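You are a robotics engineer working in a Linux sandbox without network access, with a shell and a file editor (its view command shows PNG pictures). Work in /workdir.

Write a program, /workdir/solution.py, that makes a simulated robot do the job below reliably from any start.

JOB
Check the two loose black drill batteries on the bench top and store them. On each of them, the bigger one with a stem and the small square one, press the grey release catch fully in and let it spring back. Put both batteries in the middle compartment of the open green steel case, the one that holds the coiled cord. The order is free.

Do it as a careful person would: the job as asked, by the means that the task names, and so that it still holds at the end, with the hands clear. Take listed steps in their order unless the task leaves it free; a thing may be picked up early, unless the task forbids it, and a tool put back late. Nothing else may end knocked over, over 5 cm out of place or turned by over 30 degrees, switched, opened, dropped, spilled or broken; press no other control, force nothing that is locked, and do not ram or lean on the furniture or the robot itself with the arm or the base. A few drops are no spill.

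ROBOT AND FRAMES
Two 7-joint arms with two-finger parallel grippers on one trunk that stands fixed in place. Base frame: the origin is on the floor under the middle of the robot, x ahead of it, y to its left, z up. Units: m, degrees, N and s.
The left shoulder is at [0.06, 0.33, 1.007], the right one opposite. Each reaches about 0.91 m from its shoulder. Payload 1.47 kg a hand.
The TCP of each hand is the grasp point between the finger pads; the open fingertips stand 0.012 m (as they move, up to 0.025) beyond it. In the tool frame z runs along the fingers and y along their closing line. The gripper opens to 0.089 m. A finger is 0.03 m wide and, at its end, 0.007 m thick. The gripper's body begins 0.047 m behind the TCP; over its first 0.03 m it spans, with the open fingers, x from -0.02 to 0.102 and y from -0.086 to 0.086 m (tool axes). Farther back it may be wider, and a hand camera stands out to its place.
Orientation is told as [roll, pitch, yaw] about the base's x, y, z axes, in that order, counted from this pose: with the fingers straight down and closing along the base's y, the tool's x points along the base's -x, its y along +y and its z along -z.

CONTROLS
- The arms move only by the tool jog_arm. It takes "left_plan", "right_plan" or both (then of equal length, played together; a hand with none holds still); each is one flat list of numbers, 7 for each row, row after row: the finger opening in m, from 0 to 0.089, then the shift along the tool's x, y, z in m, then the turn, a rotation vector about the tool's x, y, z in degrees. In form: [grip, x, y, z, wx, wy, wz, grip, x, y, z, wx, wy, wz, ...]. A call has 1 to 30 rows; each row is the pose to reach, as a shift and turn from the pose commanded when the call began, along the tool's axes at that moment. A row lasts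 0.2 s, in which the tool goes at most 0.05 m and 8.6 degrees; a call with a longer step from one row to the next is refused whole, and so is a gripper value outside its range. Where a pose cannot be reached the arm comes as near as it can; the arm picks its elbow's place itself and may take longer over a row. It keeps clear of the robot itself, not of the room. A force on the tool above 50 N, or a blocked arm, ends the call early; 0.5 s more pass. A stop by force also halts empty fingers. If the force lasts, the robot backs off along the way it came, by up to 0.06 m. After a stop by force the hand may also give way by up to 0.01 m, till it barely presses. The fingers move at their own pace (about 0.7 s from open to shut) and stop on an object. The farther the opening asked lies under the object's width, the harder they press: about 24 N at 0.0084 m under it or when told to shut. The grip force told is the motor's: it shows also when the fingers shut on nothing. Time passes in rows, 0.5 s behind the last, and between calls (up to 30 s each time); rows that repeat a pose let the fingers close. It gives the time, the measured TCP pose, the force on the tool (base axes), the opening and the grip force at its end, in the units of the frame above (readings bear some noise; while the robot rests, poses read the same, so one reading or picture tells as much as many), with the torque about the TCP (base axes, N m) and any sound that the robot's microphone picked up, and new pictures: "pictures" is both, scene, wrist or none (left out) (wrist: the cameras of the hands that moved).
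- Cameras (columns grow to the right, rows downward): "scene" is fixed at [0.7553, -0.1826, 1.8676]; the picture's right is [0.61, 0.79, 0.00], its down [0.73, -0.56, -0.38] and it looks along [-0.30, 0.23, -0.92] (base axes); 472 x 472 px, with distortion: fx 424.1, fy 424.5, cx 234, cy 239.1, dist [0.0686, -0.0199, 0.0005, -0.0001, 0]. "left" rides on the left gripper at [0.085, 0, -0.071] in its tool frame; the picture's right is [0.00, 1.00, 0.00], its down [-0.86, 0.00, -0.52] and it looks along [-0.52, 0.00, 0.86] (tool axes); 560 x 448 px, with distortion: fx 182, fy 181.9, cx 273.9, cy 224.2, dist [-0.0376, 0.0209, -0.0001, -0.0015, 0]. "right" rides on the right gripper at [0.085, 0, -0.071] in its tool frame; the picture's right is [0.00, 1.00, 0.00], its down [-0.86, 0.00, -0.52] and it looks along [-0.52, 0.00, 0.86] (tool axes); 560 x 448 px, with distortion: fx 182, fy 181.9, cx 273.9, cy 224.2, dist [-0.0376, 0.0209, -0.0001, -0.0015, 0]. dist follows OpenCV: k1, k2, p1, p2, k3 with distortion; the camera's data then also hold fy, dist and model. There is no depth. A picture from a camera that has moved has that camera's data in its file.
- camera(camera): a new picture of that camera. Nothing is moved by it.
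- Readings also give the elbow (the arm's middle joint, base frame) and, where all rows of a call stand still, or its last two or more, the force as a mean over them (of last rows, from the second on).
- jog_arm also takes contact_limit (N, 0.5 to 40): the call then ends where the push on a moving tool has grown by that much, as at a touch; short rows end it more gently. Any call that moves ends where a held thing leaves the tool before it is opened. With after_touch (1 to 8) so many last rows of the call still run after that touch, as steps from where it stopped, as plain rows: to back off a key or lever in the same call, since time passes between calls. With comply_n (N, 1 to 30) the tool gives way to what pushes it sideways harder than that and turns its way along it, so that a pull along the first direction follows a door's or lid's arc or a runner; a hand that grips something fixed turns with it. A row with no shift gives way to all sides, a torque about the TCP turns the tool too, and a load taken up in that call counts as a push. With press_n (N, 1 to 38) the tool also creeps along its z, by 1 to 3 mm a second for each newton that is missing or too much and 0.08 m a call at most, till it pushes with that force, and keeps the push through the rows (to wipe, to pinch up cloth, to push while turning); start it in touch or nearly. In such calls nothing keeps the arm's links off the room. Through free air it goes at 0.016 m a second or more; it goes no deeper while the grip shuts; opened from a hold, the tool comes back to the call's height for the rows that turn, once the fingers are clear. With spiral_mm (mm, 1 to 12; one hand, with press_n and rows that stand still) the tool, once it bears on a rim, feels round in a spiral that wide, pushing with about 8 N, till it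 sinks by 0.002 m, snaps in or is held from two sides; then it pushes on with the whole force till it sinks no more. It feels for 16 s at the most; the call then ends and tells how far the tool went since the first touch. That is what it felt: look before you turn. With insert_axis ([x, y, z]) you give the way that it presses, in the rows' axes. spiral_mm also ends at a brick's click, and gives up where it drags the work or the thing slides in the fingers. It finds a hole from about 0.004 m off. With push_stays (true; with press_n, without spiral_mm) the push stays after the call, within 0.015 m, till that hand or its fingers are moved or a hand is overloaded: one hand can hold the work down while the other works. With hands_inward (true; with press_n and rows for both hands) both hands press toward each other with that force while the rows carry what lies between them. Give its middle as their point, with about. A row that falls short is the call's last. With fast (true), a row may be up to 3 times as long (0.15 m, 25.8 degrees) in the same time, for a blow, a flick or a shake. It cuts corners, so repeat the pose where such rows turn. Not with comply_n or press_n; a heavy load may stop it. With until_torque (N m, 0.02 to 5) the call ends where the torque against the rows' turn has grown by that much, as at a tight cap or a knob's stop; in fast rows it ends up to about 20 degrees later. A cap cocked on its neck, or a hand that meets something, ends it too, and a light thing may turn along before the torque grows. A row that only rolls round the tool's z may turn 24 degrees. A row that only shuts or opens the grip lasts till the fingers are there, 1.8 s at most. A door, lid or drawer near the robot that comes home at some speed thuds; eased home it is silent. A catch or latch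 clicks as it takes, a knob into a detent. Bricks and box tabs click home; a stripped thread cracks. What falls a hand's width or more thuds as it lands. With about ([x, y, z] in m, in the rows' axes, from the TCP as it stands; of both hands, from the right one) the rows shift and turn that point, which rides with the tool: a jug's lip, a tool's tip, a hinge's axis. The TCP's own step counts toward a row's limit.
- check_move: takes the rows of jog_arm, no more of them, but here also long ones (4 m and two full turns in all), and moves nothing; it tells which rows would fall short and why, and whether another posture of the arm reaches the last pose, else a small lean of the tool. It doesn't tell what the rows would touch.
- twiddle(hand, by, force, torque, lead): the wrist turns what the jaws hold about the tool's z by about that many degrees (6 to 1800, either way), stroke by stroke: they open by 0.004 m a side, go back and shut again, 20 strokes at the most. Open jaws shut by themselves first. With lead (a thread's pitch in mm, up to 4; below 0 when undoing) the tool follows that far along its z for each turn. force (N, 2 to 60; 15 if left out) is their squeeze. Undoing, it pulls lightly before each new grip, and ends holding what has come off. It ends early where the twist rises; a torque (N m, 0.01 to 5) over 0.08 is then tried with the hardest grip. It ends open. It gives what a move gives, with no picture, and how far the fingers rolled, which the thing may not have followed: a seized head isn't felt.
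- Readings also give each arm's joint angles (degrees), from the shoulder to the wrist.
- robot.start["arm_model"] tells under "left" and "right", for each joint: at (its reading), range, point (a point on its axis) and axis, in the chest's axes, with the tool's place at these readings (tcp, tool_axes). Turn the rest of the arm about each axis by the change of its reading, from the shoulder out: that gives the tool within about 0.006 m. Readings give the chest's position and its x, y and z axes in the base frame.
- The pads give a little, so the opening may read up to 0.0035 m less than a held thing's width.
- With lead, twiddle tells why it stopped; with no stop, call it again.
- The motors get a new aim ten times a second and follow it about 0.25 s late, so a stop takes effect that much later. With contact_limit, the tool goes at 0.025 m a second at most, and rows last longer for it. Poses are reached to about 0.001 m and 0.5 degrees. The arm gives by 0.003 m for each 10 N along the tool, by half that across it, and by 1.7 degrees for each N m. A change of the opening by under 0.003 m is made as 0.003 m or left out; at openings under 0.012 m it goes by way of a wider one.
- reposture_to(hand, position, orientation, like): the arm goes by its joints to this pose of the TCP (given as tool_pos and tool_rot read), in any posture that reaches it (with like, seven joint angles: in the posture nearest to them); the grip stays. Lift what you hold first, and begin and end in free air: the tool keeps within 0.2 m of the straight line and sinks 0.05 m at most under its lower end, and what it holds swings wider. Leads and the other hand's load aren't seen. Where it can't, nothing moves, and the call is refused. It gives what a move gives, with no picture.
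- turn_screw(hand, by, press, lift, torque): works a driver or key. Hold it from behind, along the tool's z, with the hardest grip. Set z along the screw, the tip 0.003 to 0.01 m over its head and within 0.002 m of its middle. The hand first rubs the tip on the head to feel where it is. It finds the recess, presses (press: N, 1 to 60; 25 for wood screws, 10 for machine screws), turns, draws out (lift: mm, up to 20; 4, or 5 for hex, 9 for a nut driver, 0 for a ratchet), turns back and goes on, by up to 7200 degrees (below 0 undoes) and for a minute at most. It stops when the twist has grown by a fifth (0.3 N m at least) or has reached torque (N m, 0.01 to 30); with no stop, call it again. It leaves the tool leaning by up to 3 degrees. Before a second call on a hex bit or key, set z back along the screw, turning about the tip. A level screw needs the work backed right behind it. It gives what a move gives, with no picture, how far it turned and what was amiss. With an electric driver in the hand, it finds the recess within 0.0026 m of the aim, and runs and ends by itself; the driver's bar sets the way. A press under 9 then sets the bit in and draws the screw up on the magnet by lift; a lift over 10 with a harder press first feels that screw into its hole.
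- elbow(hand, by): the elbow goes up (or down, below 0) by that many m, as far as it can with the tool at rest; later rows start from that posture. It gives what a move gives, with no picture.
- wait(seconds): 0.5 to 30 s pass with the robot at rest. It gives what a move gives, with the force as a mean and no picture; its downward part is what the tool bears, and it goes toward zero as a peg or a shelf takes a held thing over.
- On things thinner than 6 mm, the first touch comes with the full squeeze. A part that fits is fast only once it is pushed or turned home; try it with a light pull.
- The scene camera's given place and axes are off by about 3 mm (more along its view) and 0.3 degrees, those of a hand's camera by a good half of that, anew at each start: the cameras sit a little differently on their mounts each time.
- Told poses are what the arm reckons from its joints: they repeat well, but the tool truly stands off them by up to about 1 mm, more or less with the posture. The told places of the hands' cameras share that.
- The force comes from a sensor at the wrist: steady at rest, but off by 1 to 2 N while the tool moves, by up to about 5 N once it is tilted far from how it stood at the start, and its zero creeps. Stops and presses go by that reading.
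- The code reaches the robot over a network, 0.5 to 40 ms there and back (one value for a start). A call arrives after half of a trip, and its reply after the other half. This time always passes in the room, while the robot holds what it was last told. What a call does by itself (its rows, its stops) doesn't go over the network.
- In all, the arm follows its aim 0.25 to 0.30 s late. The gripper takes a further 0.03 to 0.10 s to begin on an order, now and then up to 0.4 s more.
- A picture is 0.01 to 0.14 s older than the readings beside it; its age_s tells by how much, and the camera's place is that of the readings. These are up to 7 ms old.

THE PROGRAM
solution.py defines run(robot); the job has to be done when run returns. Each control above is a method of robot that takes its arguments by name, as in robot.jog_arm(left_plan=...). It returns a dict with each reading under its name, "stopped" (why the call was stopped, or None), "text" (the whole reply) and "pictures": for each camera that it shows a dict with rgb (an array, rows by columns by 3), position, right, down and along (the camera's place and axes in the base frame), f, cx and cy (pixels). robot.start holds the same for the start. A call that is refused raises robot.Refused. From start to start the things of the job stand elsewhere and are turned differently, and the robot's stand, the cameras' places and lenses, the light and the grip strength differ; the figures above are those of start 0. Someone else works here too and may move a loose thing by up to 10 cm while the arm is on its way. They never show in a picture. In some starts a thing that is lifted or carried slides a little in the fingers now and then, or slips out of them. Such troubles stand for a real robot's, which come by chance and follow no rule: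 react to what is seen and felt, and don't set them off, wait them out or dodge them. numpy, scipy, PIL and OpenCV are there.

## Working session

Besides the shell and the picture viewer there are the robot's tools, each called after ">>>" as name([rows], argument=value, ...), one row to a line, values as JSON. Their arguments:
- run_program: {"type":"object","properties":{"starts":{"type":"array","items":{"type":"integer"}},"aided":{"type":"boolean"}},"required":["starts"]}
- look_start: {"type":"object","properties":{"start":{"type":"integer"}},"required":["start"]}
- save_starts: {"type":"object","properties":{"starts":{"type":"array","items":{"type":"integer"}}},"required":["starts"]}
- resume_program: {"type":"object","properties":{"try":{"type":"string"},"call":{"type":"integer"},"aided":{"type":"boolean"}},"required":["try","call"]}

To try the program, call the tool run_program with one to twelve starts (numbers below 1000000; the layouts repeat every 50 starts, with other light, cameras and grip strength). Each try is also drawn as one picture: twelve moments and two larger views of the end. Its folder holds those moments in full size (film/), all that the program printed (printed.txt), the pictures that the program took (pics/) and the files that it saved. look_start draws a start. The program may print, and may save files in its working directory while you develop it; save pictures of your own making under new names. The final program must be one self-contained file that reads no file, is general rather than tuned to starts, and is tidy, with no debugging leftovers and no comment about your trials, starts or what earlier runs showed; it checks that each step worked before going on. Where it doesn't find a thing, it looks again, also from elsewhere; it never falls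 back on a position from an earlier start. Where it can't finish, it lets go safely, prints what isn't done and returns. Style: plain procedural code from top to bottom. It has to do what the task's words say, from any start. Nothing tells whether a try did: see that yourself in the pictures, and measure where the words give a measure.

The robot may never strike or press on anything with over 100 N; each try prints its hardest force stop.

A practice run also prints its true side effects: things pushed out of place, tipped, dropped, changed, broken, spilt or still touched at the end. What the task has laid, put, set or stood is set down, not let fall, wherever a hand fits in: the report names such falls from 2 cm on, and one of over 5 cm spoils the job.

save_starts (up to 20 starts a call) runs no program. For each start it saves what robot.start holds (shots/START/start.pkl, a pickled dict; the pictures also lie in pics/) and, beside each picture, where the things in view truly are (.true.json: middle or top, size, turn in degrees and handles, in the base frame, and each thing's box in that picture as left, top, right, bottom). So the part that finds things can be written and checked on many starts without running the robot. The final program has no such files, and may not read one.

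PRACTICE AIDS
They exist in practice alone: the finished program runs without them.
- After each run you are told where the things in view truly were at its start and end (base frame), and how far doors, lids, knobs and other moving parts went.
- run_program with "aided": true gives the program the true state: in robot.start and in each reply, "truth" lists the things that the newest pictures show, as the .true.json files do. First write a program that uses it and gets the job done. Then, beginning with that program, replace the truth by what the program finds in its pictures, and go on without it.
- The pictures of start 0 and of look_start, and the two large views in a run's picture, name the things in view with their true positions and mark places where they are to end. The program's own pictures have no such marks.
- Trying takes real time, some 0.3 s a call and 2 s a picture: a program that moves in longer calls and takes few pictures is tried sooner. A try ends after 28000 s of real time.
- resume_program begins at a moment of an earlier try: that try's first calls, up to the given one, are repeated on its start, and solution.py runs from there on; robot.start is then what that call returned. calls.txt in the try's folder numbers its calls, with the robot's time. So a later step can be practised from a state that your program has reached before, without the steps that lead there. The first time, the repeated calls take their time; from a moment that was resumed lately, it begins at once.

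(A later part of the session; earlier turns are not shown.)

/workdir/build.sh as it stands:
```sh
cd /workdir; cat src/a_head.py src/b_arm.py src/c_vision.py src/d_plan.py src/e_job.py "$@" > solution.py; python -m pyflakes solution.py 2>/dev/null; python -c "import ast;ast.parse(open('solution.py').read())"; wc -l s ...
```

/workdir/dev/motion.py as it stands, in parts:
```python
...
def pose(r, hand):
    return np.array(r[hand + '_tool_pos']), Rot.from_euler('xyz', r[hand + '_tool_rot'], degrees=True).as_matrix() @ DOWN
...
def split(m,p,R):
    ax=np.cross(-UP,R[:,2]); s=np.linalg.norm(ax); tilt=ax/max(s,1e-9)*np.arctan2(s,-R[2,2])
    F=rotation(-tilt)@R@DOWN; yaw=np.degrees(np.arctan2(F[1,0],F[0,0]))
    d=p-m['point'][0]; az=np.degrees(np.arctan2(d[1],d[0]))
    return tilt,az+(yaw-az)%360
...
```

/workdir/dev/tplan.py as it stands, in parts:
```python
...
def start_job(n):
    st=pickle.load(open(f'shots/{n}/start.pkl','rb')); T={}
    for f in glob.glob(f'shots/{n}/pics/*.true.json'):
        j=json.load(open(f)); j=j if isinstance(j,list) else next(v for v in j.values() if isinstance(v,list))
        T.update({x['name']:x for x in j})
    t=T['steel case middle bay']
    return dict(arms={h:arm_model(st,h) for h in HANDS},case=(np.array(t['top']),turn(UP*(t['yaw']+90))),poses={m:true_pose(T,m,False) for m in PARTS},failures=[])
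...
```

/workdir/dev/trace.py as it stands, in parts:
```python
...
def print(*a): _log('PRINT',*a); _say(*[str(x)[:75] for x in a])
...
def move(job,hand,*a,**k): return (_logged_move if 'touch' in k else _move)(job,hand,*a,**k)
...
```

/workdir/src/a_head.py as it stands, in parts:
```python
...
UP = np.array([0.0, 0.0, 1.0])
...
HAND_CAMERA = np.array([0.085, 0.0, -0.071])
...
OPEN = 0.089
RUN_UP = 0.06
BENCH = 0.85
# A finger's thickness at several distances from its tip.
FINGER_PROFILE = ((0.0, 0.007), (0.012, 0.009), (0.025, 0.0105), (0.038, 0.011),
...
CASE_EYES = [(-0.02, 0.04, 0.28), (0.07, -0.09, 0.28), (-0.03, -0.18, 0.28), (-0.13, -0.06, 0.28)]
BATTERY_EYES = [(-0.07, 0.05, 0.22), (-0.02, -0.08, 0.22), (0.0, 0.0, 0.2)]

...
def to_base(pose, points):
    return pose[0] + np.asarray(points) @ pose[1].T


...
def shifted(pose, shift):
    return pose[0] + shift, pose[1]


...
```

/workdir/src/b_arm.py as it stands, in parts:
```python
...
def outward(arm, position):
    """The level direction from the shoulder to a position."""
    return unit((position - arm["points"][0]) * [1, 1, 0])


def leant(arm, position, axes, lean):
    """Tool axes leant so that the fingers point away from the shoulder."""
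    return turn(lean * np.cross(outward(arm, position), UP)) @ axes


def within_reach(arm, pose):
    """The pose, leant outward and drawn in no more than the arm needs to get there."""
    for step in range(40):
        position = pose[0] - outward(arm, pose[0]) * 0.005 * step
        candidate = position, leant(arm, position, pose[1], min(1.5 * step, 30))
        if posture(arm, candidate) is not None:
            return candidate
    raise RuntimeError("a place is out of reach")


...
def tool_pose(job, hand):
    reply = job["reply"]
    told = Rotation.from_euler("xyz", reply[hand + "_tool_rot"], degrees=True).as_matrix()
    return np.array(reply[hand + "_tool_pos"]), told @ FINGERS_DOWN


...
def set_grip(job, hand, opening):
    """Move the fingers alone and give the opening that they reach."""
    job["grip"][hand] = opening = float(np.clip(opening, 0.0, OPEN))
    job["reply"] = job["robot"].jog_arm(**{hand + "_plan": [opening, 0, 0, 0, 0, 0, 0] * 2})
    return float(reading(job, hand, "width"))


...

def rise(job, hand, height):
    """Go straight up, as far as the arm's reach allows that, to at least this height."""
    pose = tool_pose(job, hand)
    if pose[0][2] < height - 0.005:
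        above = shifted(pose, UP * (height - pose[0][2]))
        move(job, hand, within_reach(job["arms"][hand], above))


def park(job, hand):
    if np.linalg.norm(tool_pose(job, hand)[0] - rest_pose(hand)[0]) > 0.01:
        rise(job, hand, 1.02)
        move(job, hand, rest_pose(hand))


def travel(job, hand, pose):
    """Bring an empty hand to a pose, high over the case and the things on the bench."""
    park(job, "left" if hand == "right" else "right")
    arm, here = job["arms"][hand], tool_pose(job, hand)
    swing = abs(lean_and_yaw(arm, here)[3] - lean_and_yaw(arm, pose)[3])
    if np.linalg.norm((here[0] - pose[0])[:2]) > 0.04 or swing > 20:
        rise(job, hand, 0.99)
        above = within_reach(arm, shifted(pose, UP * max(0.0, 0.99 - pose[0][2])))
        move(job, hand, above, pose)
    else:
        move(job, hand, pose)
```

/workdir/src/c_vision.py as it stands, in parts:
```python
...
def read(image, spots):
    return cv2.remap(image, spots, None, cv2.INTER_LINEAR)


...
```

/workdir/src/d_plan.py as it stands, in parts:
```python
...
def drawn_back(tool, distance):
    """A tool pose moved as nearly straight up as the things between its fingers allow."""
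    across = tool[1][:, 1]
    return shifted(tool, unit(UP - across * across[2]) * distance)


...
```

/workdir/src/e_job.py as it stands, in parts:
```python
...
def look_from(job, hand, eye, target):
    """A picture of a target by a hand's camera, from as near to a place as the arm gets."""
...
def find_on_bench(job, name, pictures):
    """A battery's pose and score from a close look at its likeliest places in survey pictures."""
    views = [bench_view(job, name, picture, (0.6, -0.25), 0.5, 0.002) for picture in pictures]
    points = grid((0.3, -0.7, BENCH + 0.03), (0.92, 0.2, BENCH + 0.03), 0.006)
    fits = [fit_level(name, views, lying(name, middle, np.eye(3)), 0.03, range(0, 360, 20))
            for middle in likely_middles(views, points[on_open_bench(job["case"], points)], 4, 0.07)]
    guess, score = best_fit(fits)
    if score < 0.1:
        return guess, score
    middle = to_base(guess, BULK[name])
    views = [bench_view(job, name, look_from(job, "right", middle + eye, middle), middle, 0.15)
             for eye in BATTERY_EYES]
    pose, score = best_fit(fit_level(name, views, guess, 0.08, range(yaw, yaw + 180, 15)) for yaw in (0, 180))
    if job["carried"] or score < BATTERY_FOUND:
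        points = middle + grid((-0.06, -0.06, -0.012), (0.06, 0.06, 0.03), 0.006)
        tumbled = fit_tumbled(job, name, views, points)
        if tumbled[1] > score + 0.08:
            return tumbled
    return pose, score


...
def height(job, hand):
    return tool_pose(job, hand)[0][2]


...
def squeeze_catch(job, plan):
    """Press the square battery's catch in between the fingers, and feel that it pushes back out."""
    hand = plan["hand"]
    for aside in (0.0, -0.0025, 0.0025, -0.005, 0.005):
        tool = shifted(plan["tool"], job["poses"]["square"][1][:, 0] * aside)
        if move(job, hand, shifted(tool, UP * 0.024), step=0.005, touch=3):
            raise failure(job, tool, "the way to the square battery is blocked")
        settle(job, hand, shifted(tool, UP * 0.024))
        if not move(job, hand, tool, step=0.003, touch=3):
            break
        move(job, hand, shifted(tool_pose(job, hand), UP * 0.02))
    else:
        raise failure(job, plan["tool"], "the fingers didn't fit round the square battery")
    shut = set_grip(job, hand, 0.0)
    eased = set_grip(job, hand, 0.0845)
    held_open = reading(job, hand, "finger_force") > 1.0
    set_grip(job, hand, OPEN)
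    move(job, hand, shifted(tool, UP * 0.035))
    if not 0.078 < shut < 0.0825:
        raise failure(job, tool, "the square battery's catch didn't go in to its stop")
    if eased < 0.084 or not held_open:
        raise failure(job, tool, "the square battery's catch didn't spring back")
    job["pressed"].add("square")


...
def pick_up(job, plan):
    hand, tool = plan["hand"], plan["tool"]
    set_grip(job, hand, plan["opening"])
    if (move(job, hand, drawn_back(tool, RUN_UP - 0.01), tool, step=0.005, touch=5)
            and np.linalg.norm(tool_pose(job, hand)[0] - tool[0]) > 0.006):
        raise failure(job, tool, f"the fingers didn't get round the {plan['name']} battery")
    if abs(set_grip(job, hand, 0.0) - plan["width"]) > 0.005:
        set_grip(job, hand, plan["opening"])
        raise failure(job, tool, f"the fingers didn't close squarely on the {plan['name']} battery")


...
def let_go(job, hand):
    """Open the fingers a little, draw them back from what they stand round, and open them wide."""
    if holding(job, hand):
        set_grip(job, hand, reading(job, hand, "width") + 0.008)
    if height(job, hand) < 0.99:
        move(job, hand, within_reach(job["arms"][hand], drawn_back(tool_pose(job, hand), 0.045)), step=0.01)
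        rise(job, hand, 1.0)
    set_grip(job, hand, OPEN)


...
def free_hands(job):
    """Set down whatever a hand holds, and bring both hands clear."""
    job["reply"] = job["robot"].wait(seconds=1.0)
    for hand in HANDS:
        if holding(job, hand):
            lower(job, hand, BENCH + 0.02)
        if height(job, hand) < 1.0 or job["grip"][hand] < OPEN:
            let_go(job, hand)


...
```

```bash
cd /workdir && head -12 runs/009_start1/log.txt | cut -c1-220; echo; cut -c1-230 runs/009_start2/log.txt
```

```text
9.8 search_case  -> ([[0.4707, 0.1539, 0.854] yaw -0.1 up [0.0, 0.0, 1.0]], 1.1718)  (0.7s)
18.1 refine_case  -> ([[0.4705, 0.1521, 0.854] yaw -0.2 up [0.0, 0.0, 1.0]], 0.8283)  (0.2s)
   fit_level stem 3 ([[0.6048, -0.2094, 0.886] yaw 1.1 up [0.0, 0.0, 1.0]], 0.8629)
   fit_level stem 3 ([[0.6048, -0.2094, 0.886] yaw 1.0 up [0.0, 0.0, 1.0]], 0.8629)
29.8 find_on_bench stem  -> ([[0.6048, -0.2094, 0.886] yaw 1.1 up [0.0, 0.0, 1.0]], 0.8629)  (3.4s)
find_on_bench RAISED RuntimeError('a place is out of reach')
PRINT Setback: a place is out of reach
44.7 refine_case  -> ([[0.4704, 0.1518, 0.854] yaw -0.1 up [0.0, 0.0, 1.0]], 0.8245)  (0.2s)
52.0 refine_case  -> ([[0.4703, 0.1517, 0.854] yaw -0.1 up [0.0, 0.0, 1.0]], 0.8196)  (0.2s)
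   fit_level stem 3 ([[0.6049, -0.209, 0.886] yaw 1.1 up [0.0, 0.0, 1.0]], 0.8620)
   fit_level stem 3 ([[0.6048, -0.209, 0.886] yaw 1.0 up [0.0, 0.0, 1.0]], 0.8618)
63.7 find_on_bench stem  -> ([[0.6049, -0.209, 0.886] yaw 1.1 up [0.0, 0.0, 1.0]], 0.8620)  (3.4s)

9.3 search_case  -> ([[0.6179, 0.2061, 0.854] yaw -0.0 up [0.0, 0.0, 1.0]], 1.2359)  (0.7s)
17.5 refine_case  -> ([[0.618, 0.205, 0.854] yaw 0.1 up [0.0, 0.0, 1.0]], 0.9240)  (0.2s)
   fit_level stem 3 ([[0.7557, -0.1604, 0.886] yaw 0.3 up [0.0, 0.0, 1.0]], 0.9330)
   fit_level stem 3 ([[0.7557, -0.1604, 0.886] yaw 0.4 up [0.0, 0.0, 1.0]], 0.9330)
29.3 find_on_bench stem  -> ([[0.7557, -0.1604, 0.886] yaw 0.3 up [0.0, 0.0, 1.0]], 0.9330)  (3.4s)
   fit_level square 3 ([[0.5469, -0.1222, 0.873] yaw -19.0 up [0.0, 0.0, 1.0]], 0.9935)
   fit_level square 3 ([[0.5468, -0.1223, 0.873] yaw -19.1 up [0.0, 0.0, 1.0]], 0.9926)
40.4 find_on_bench square  -> ([[0.5469, -0.1222, 0.873] yaw -19.0 up [0.0, 0.0, 1.0]], 0.9935)  (2.3s)
STOCK {'stem': ([0.138, -0.366, 0.032], [0.0, 0.0, 1.0]), 'square': ([-0.071, -0.328, 0.019], [0.0, 0.0, 1.0])} set() {'right': np.float64(1.0), 'left': np.float64(0.0)} pic 16
40.4 next_step  -> (squeeze_catch, {cost: 0.0000, name: square, hand: right, tool: [[0.5445, -0.1214, 0.892] yaw 71.0 up [0.0, 0.0, -1.0]]})  (0.0s)
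   fit_level square 1 ([[0.5813, -0.0982, 0.873] yaw -14.4 up [0.0, 0.0, 1.0]], 1.1522)
44.6 approach  -> False  (0.2s)
44.6 next_step  -> (squeeze_catch, {cost: 0.0000, name: square, hand: right, tool: [[0.5789, -0.0976, 0.892] yaw -104.4 up [0.0, 0.0, -1.0]]})  (0.0s)
   fit_level square 1 ([[0.6181, -0.0763, 0.873] yaw -11.6 up [0.0, 0.0, 1.0]], 1.2505)
52.5 approach  -> False  (0.2s)
52.5 next_step  -> (squeeze_catch, {cost: 0.0000, name: square, hand: right, tool: [[0.6157, -0.0758, 0.892] yaw -101.6 up [0.0, 0.0, -1.0]]})  (0.0s)
   fit_level square 1 ([[0.6193, -0.0759, 0.873] yaw -13.7 up [0.0, 0.0, 1.0]], 1.0915)
   fit_level square 1 ([[0.6195, -0.0757, 0.873] yaw -13.7 up [0.0, 0.0, 1.0]], 1.0848)
56.6 approach  -> True  (0.5s)
58.9 move right {'touch': 3} -> False [0.6172, -0.0755, 0.9154] [0.2, 0.0, 76.3] F[-0.1, -0.2, -0.1] T[0.04, -0.03, 0.0] w0.0887 0.2 
63.3 move right {'touch': 3} -> False [0.6162, -0.0752, 0.8919] [0.2, -0.1, 76.2] F[0.2, -0.1, 0.0] T[-0.01, -0.03, 0.01] w0.0887 0.0 
65.0 set_grip right  -> 0.0821 [0.617, -0.0747, 0.8943] [0.0, 0.0, 76.1] F[-1.3, -1.3, 6.2] T[0.09, 0.38, 0.13] w0.0821 27.7 
66.4 set_grip right  -> 0.0851 [0.6167, -0.0746, 0.8929] [0.0, 0.0, 76.2] F[-0.5, 0.0, -2.7] T[0.0, -0.05, 0.01] w0.0851 2.9 
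67.4 set_grip right  -> 0.0887 [0.6165, -0.0745, 0.8942] [0.0, 0.0, 76.2] F[0.0, -0.1, -0.1] T[0.01, -0.02, 0.0] w0.0887 0.1 
68.3 next_step  -> (poke_catch, {cost: 0.5000, name: stem, hand: right, tool: [[0.7296, -0.1579, 0.9508] yaw 90.4 up [0.02, 0.08, -1.0]]})  (0.0s)
   fit_level stem 1 ([[0.7555, -0.1591, 0.886] yaw -1.2 up [0.0, 0.0, 1.0]], 0.9552)
   fit_level stem 1 ([[0.7556, -0.1598, 0.886] yaw -0.5 up [0.0, 0.0, 1.0]], 0.9685)
77.4 approach  -> True  (0.6s)
79.2 set_grip right  -> 0.0000 [0.7245, -0.1553, 1.0103] [4.5, 1.0, -91.0] F[-0.1, 0.0, 0.1] T[-0.01, -0.03, 0.0] w0.0 22.7 
82.0 move right {'touch': 3} -> False [0.7299, -0.1574, 0.9589] [5.2, 0.9, -90.6] F[0.0, 0.0, 0.2] T[0.01, 0.0, 0.01] w0.0 22.4 
85.1 move right {'touch': 2} -> True [0.7297, -0.157, 0.9499] [4.8, 1.3, -90.6] F[-0.2, 0.0, 0.9] T[-0.02, -0.05, 0.0] w0.0 22.7 
86.2 nudge right  -> None [0.7297, -0.1569, 0.9497] [5.0, 1.2, -90.7] F[-1.0, -0.2, 3.7] T[-0.06, -0.01, -0.01] w0.0 23.6 
87.4 nudge right  -> None [0.7295, -0.1568, 0.9489] [5.0, 1.2, -90.7] F[-2.6, -0.6, 6.2] T[-0.1, 0.0, -0.03] w0.0 21.6 
88.6 nudge right  -> None [0.7295, -0.157, 0.9473] [5.1, 1.2, -90.8] F[-3.7, -1.0, 8.7] T[-0.17, 0.02, -0.04] w0.0 22.1 
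89.7 nudge right  -> None [0.7293, -0.1568, 0.9466] [5.3, 1.1, -90.8] F[-4.3, -1.4, 10.9] T[-0.19, 0.04, -0.05] w0.0 22.3 
90.9 nudge right  -> None [0.7294, -0.1568, 0.9465] [5.4, 1.1, -90.8] F[-5.6, -1.8, 14.3] T[-0.25, 0.05, -0.07] w0.0 21.9 
92.0 nudge right  -> None [0.7294, -0.1567, 0.9465] [5.5, 1.1, -90.8] F[-6.9, -2.3, 17.7] T[-0.27, 0.09, -0.08] w0.0 21.7 
93.2 nudge right  -> None [0.7295, -0.1567, 0.9464] [5.7, 1.1, -90.9] F[-8.3, -2.6, 21.1] T[-0.31, 0.11, -0.1] w0.0 22.0 
94.3 nudge right  -> None [0.7296, -0.1568, 0.9537] [4.8, 1.3, -90.6] F[-0.1, 0.0, -0.2] T[-0.02, -0.02, 0.0] w0.0 22.3 
96.2 move right {'touch': 2} -> True [0.7304, -0.1572, 0.9499] [4.8, 1.3, -90.6] F[-0.2, 0.0, 1.0] T[0.0, -0.05, 0.0] w0.0 23.1 
98.7 set_grip right  -> 0.0887 [0.7287, -0.157, 0.9807] [4.8, 1.3, -90.6] F[-0.3, 0.0, -0.1] T[-0.01, -0.05, 0.0] w0.0887 0.1 
98.7 next_step  -> (carry, {cost: 8.3430, name: stem, hand: right, tool: [[0.7298, -0.1819, 0.9074] yaw -90.5 up [0.34, -0.13, -0.93]], width: 0.0500, opening: 0.0720, place: [[0.5799, 0.1936, 0.896] yaw 90.0 up [0.0, 0.0, 1.0]]})
   fit_level stem 1 ([[0.7551, -0.1634, 0.886] yaw -1.3 up [0.0, 0.0, 1.0]], 0.9149)
   fit_level stem 1 ([[0.7551, -0.1635, 0.886] yaw -1.4 up [0.0, 0.0, 1.0]], 0.9044)
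107.9 approach  -> True  (0.6s)
109.4 set_grip right  -> 0.0716 [0.7214, -0.1859, 0.9658] [-7.8, 20.0, 88.9] F[-0.1, 0.0, -0.1] T[-0.01, -0.03, 0.0] w0.0716 0.0 
112.4 move right {'touch': 5} -> False [0.7282, -0.1858, 0.907] [-7.8, 20.1, 88.9] F[-0.2, 0.3, -0.1] T[-0.05, -0.05, 0.02] w0.0716 0.0 
114.1 set_grip right  -> 0.0540 [0.7285, -0.1854, 0.9099] [-7.7, 20.1, 88.5] F[-0.3, -0.4, 3.6] T[-0.03, 0.19, 0.01] w0.054 26.5 
129.8 move right {'touch': 8} -> True [0.6021, 0.1688, 0.9248] [-8.1, 20.0, -180.0] F[0.5, 1.0, -0.9] T[0.06, -0.18, -0.04] w0.05 27.5 
130.9 nudge right  -> None [0.6024, 0.1689, 0.9243] [-8.1, 19.9, -180.0] F[1.0, 1.3, 2.4] T[0.09, -0.13, -0.01] w0.05 27.7 
130.9 lower right  -> True [0.6024, 0.1689, 0.9243] [-8.1, 19.9, -180.0] F[1.0, 1.3, 2.4] T[0.09, -0.13, -0.01] w0.05 27.7 
130.9 deliver  -> True  (0.2s)
133.7 set_grip right  -> 0.0576 [0.602, 0.1693, 0.9239] [-7.4, 19.9, -179.7] F[-0.4, 0.0, 0.3] T[0.0, -0.04, 0.0] w0.0576 0.1 
137.6 set_grip right  -> 0.0887 [0.6019, 0.1629, 1.0] [-7.5, 20.0, -179.7] F[-0.3, 0.0, 0.0] T[0.0, -0.04, 0.01] w0.0887 0.1 
149.8 refine_case  -> ([[0.6182, 0.2057, 0.854] yaw 0.1 up [0.0, 0.0, 1.0]], 0.9117)  (0.2s)
149.8 find_in_case stem  -> ([[0.5779, 0.1962, 0.9024] yaw 91.8 up [0.18, -0.04, 0.98]], 0.9233)  (1.3s)
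149.8 fit_tumbled square  -> ([[0.6823, 0.3646, 0.9728] yaw 61.5 up [0.23, 0.9, 0.37]], 0.1363)  (4.3s)
149.8 find_in_case square  -> ([[0.6823, 0.3646, 0.9728] yaw 61.5 up [0.23, 0.9, 0.37]], 0.1363)  (4.7s)
   fit_level square 3 ([[0.6183, -0.073, 0.873] yaw -13.8 up [0.0, 0.0, 1.0]], 1.0563)
   fit_level square 3 ([[0.6183, -0.0729, 0.873] yaw -13.7 up [0.0, 0.0, 1.0]], 1.0558)
167.0 fit_tumbled square  -> ([[0.6185, -0.073, 0.8704] yaw -13.8 up [0.0, 0.01, 1.0]], 1.1273)  (3.3s)
167.0 find_on_bench square  -> ([[0.6183, -0.073, 0.873] yaw -13.8 up [0.0, 0.0, 1.0]], 1.0563)  (5.5s)
STOCK {'stem': ([-0.04, -0.01, 0.048], [0.2, -0.0, 1.0]), 'square': ([0.001, -0.279, 0.019], [0.0, 0.0, 1.0])} {'stem'} {'right': np.float64(1.0), 'left': np.float64(0.0)} pic 33
167.0 next_step  -> (carry, {cost: 6.4500, name: square, hand: left, tool: [[0.614, -0.075, 0.8889] yaw -13.8 up [0.17, -0.14, -0.98]], width: 0.0560, opening: 0.0780, place: [[0.6619, 0.2421, 0.883] yaw -0.0 up [0.0, 0.0, 1.0]]})
   fit_level square 1 ([[0.6213, -0.073, 0.873] yaw -13.2 up [0.0, 0.0, 1.0]], 1.2065)
   fit_level square 1 ([[0.6214, -0.073, 0.873] yaw -13.9 up [0.0, 0.0, 1.0]], 1.2505)
179.5 approach  -> True  (0.5s)
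180.9 set_grip left  -> 0.0779 [0.6149, -0.084, 0.948] [-8.1, 10.0, 166.8] F[0.3, 0.1, 0.2] T[-0.03, 0.06, -0.02] w0.0779 0.0 
184.1 move left {'touch': 5} -> False [0.6176, -0.0749, 0.8883] [-8.2, 10.0, 166.3] F[0.0, 0.2, 0.5] T[-0.04, 0.02, -0.04] w0.0779 0.1 
185.4 set_grip left  -> 0.0592 [0.6177, -0.0748, 0.8895] [-7.5, 10.0, 166.4] F[1.1, 1.9, 2.5] T[-0.12, 0.04, 0.0] w0.0592 26.8 
deliver RAISED RuntimeError('stopped in row 5 (left hand): the held thing left the tool; the commanded pose is now the measured one')
PRINT Setback: stopped in row 5 (left hand): the held thing left the tool; the commanded pose is now the measured one
190.2 set_grip left  -> 0.0887 [0.6192, -0.0647, 1.0218] [-7.7, 9.8, 166.7] F[0.3, 0.0, 0.2] T[-0.02, 0.05, -0.02] w0.0887 0.1 
198.0 refine_case  -> ([[0.6184, 0.2057, 0.854] yaw 0.1 up [0.0, 0.0, 1.0]], 0.9120)  (0.2s)
198.0 find_in_case stem  -> ([[0.5777, 0.1954, 0.9012] yaw 92.1 up [0.14, -0.03, 0.99]], 0.9293)  (1.3s)
198.0 fit_tumbled square  -> ([[0.6713, 0.3498, 0.9781] yaw 160.1 up [0.95, 0.09, 0.3]], 0.1437)  (4.6s)
198.0 find_in_case square  -> ([[0.6713, 0.3498, 0.9781] yaw 160.1 up [0.95, 0.09, 0.3]], 0.1437)  (5.1s)
   fit_level square 3 ([[0.623, -0.068, 0.873] yaw -20.9 up [0.0, 0.0, 1.0]], 1.0116)
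   fit_level square 3 ([[0.623, -0.0679, 0.873] yaw -20.8 up [0.0, 0.0, 1.0]], 1.0105)
216.4 fit_tumbled square  -> ([[0.6233, -0.0677, 0.8706] yaw -21.1 up [-0.0, 0.02, 1.0]], 1.0756)  (3.1s)
216.4 find_on_bench square  -> ([[0.623, -0.068, 0.873] yaw -20.9 up [0.0, 0.0, 1.0]], 1.0116)  (5.6s)
STOCK {'stem': ([-0.04, -0.011, 0.047], [0.1, -0.0, 1.0]), 'square': ([0.005, -0.274, 0.019], [0.0, 0.0, 1.0])} {'stem'} {'right': np.float64(1.0), 'left': np.float64(0.1)} pic 44
216.4 next_step  -> (carry, {cost: 7.1500, name: square, hand: left, tool: [[0.6288, -0.0734, 0.8889] yaw -20.9 up [0.17, -0.14, -0.98]], width: 0.0560, opening: 0.0780, place: [[0.6539, 0.2421, 0.883] yaw -0.0 up [0.0, 0.0, 1.0]]
   fit_level square 1 ([[0.6266, -0.0682, 0.873] yaw -21.3 up [0.0, 0.0, 1.0]], 1.2787)
   fit_level square 1 ([[0.6268, -0.068, 0.873] yaw -21.2 up [0.0, 0.0, 1.0]], 1.2854)
229.7 approach  -> True  (0.5s)
231.2 set_grip left  -> 0.0776 [0.6291, -0.0819, 0.9485] [-7.8, 9.8, 158.7] F[0.2, 0.0, 0.2] T[-0.01, 0.04, -0.02] w0.0776 0.1 
234.5 move left {'touch': 5} -> False [0.6325, -0.073, 0.8894] [-8.3, 10.1, 158.6] F[0.7, 0.1, 0.6] T[-0.04, 0.11, -0.03] w0.0776 0.0 
235.9 set_grip left  -> 0.0599 [0.6325, -0.0726, 0.8892] [-8.1, 10.0, 158.7] F[0.4, 0.4, 0.4] T[-0.03, 0.08, 0.0] w0.0599 26.9 
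246.4 move left {'touch': 8} -> True [0.662, 0.2394, 0.9089] [-8.1, 9.9, 180.0] F[0.8, 0.6, 1.1] T[-0.07, 0.07, -0.02] w0.0563 27.2 
247.6 nudge left  -> None [0.6619, 0.2393, 0.9083] [-8.1, 10.0, -180.0] F[0.4, 1.9, 4.2] T[-0.09, 0.06, -0.04] w0.0563 27.6 
247.6 lower left  -> True [0.6619, 0.2393, 0.9083] [-8.1, 10.0, -180.0] F[0.4, 1.9, 4.2] T[-0.09, 0.06, -0.04] w0.0563 27.6 
247.6 deliver  -> True  (0.1s)
249.6 set_grip left  -> 0.0641 [0.662, 0.2395, 0.9093] [-8.1, 9.9, -180.0] F[0.3, 0.9, 0.0] T[-0.04, 0.06, -0.04] w0.0641 0.2 
253.4 set_grip left  -> 0.0887 [0.6611, 0.2322, 0.9998] [-8.1, 9.9, 180.0] F[0.4, -0.1, 0.1] T[0.0, 0.06, -0.02] w0.0887 0.1 
260.3 refine_case  -> ([[0.618, 0.2057, 0.854] yaw 0.1 up [0.0, 0.0, 1.0]], 0.9172)  (0.2s)
260.3 find_in_case stem  -> ([[0.5777, 0.1957, 0.9016] yaw 92.9 up [0.16, -0.05, 0.99]], 0.9372)  (1.5s)
260.3 find_in_case square  -> ([[0.6526, 0.2454, 0.8866] yaw 0.8 up [0.12, -0.07, 0.99]], 1.1609)  (1.2s)
STOCK {'stem': ([-0.04, -0.01, 0.048], [0.2, -0.0, 1.0]), 'square': ([0.035, 0.039, 0.033], [0.1, -0.1, 1.0])} {'stem', 'square'} {'right': np.float64(1.0), 'left': np.float64(0.1)} pic 50
260.3 next_step  -> (None, None)  (0.0s)
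PRINT Both catches are pressed and both batteries are stored.
```

View /workdir/runs/009_start2/film.png

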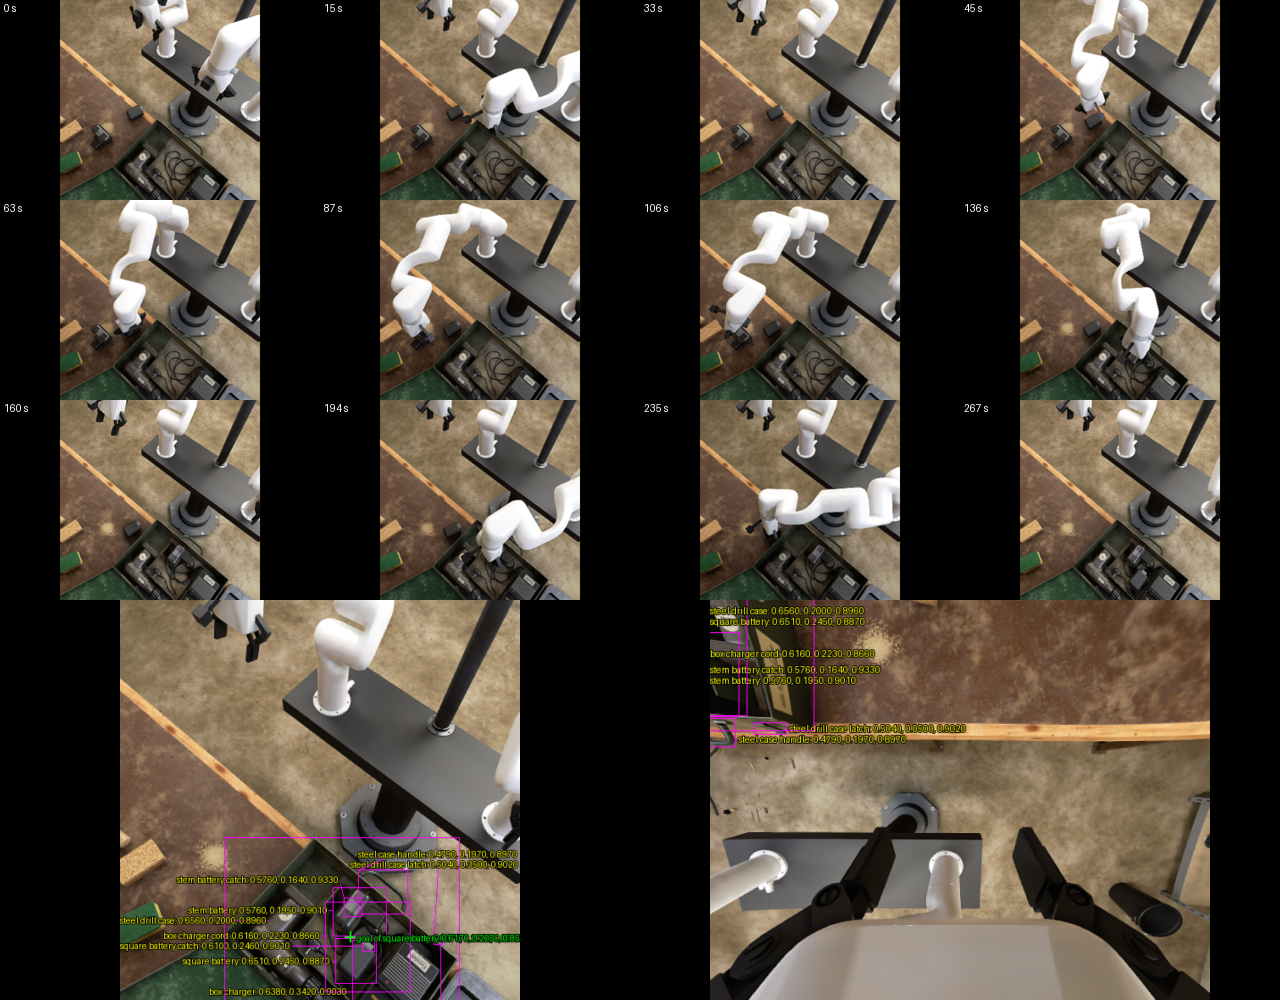

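```bash
cd /workdir && python - <<'E'
s=open('src/b_arm.py').read()
s=s.replace('''    """The pose, leant outward and drawn in no more than the arm needs to get there."""
    for step in range(40):
        position = pose[0] - outward(arm, pose[0]) * 0.005 * step
        candidate = position, leant(arm, position, pose[1], min(1.5 * step, 30))''','''    """The pose, leant and shifted toward or from the shoulder no more than the arm needs."""
    for step in sorted(range(-20, 40), key=abs):
        position = pose[0] - outward(arm, pose[0]) * 0.005 * step
        candidate = position, leant(arm, position, pose[1], np.clip(1.5 * step, -15, 30))''')
open('src/b_arm.py','w').write(s)
s=open('src/e_job.py').read()
s=s.replace("range(yaw, yaw + 180, 15)) for yaw in (0, 180))","range(yaw, yaw + 180, 15)) for yaw in (-90, 90))")
s=s.replace("if not 0.078 < shut < 0.0825:","if not 0.078 < shut < 0.083:")
s=s.replace('''if abs(set_grip(job, hand, 0.0) - plan["width"]) > 0.005:''','''if not -0.005 < set_grip(job, hand, 0.0) - plan["width"] < 0.009:''')
open('src/e_job.py','w').write(s)
E
sh build.sh dev/trace.py
cat > dev/tview.py <<'E'
exec(open('dev/tplan.py').read().split("if __name__")[0]); exec(open('src/e_job.py').read())
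def travel(job,hand,pose): job['last']=pose
def take_picture(job,hand): return None
job=start_job(1); worst=[]
for x in np.arange(0.34,0.87,0.04):
    row=''
    for y in np.arange(-0.62,0.12,0.04):
        m=np.array([x,y,0.88]); d=0
        for eye in BATTERY_EYES:
            try: look_from(job,'right',m+eye,m); d=max(d,np.linalg.norm(to_base(job['last'],HAND_CAMERA)-m-eye))
            except RuntimeError: d=9.99
        row+=f'{d*100:4.0f}'
    print(f'{x:.2f}',row)
for x in (0.46,0.62):
  for y in (0.1,0.31):
    c=(np.array([x,y,0.854]),np.eye(3)); o=[]
    for eye in CASE_EYES: look_from(job,'left',to_base(c,eye),to_base(c,(0,-0.06,0.04))); o.append((round(100*np.linalg.norm(to_base(job['last'],HAND_CAMERA)-to_base(c,eye))),round(job['last'][0][2],3)))
    print(x,y,o)
E
python dev/tview.py
```

```text
1452 solution.py
0.34    4   5   7   8   8   8   8   6   5   3   2   2   3   3   2   2   0   0   0
0.38    2   4   5   6   6   6   6   5   4   2   1   1   1   1   1   0   0   0   0
0.42    2   2   3   4   5   5   5   4   2   2   0   0   0   0   0   0   0   0   0
0.46    0   1   2   2   2   3   2   2   1   0   0   0   0   0   0   0   0   0   0
0.50    0   0   0   0   1   1   1   0   0   0   0   0   0   0   0   0   0   0   0
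0.54    0   0   0   0   0   0   0   0   0   0   0   0   0   0   0   0   0   0   0
0.58    0   0   0   0   0   0   0   0   0   0   0   0   0   0   0   0   0   0   0
0.62    0   0   0   0   0   0   0   0   0   0   0   0   0   0   0   0   0   0   0
0.66    0   0   0   0   0   0   0   0   0   0   0   0   0   0   0   0   0   0   0
0.70    0   0   0   0   0   0   0   0   0   0   0   0   0   0   0   0   0   0   0
0.74    0   0   0   0   0   0   0   0   0   0   0   0   0   0   0   0   0   0   1
0.78    1   0   0   0   0   0   0   0   0   0   0   0   0   0   0   0   0   2   3
0.82    4   2   1   0   0   0   0   0   0   0   0   0   0   0   1   2   2   4   5
0.86    5   5   3   2   2   1   0   0   0   1   1   2   2   2   3   4   5   6   8
0.46 0.1 [(0, np.float64(1.032)), (0, np.float64(1.056)), (0, np.float64(1.056)), (0, np.float64(1.028))]
0.46 0.31 [(0, np.float64(1.042)), (0, np.float64(1.056)), (0, np.float64(1.055)), (5, np.float64(1.025))]
0.62 0.1 [(0, np.float64(1.034)), (0, np.float64(1.056)), (0, np.float64(1.056)), (0, np.float64(1.026))]
0.62 0.31 [(0, np.float64(1.041)), (0, np.float64(1.056)), (0, np.float64(1.05)), (0, np.float64(1.025))]
```

```bash
cd /workdir && python - <<'E'
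s=open('src/b_arm.py').read()
s=s.replace('''def rise(job, hand, height):
    """Go straight up, as far as the arm's reach allows that, to at least this height."""
    pose = tool_pose(job, hand)
    if pose[0][2] < height - 0.005:
        above = shifted(pose, UP * (height - pose[0][2]))
        move(job, hand, within_reach(job["arms"][hand], above))
''','''def overhead(arm, pose):
    """The pose raised to where an empty hand passes over everything but the lid."""
    return within_reach(arm, shifted(pose, UP * max(TRANSIT - pose[0][2], 0.0)))


def rise(job, hand):
    if tool_pose(job, hand)[0][2] < TRANSIT - 0.005:
        move(job, hand, overhead(job["arms"][hand], tool_pose(job, hand)))
''').replace("rise(job, hand, 1.02)","rise(job, hand)").replace('''        rise(job, hand, 0.99)
        above = within_reach(arm, shifted(pose, UP * max(0.0, 0.99 - pose[0][2])))
        move(job, hand, above, pose)''','''        rise(job, hand)
        move(job, hand, overhead(arm, pose), pose)''')
open('src/b_arm.py','w').write(s)
s=open('src/e_job.py').read()
s=s.replace('''    if height(job, hand) < 0.99:
        move(job, hand, within_reach(job["arms"][hand], drawn_back(tool_pose(job, hand), 0.045)), step=0.01)
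        rise(job, hand, 1.0)''','''    move(job, hand, within_reach(job["arms"][hand], drawn_back(tool_pose(job, hand), 0.045)), step=0.01)
    rise(job, hand)''').replace('if height(job, hand) < 1.0 or','if height(job, hand) < TRANSIT - 0.01 or')
open('src/e_job.py','w').write(s)
s=open('src/a_head.py').read()
s=s.replace("RUN_UP = 0.06\n","RUN_UP = 0.06\nTRANSIT = 1.025\n").replace("[(-0.07, 0.05, 0.22), (-0.02, -0.08, 0.22), (0.0, 0.0, 0.2)]","[(-0.08, 0.05, 0.25), (-0.02, -0.09, 0.24), (0.01, 0.0, 0.23)]")
open('src/a_head.py','w').write(s)
E
sh build.sh dev/trace.py
```

```text
1453 solution.py
```

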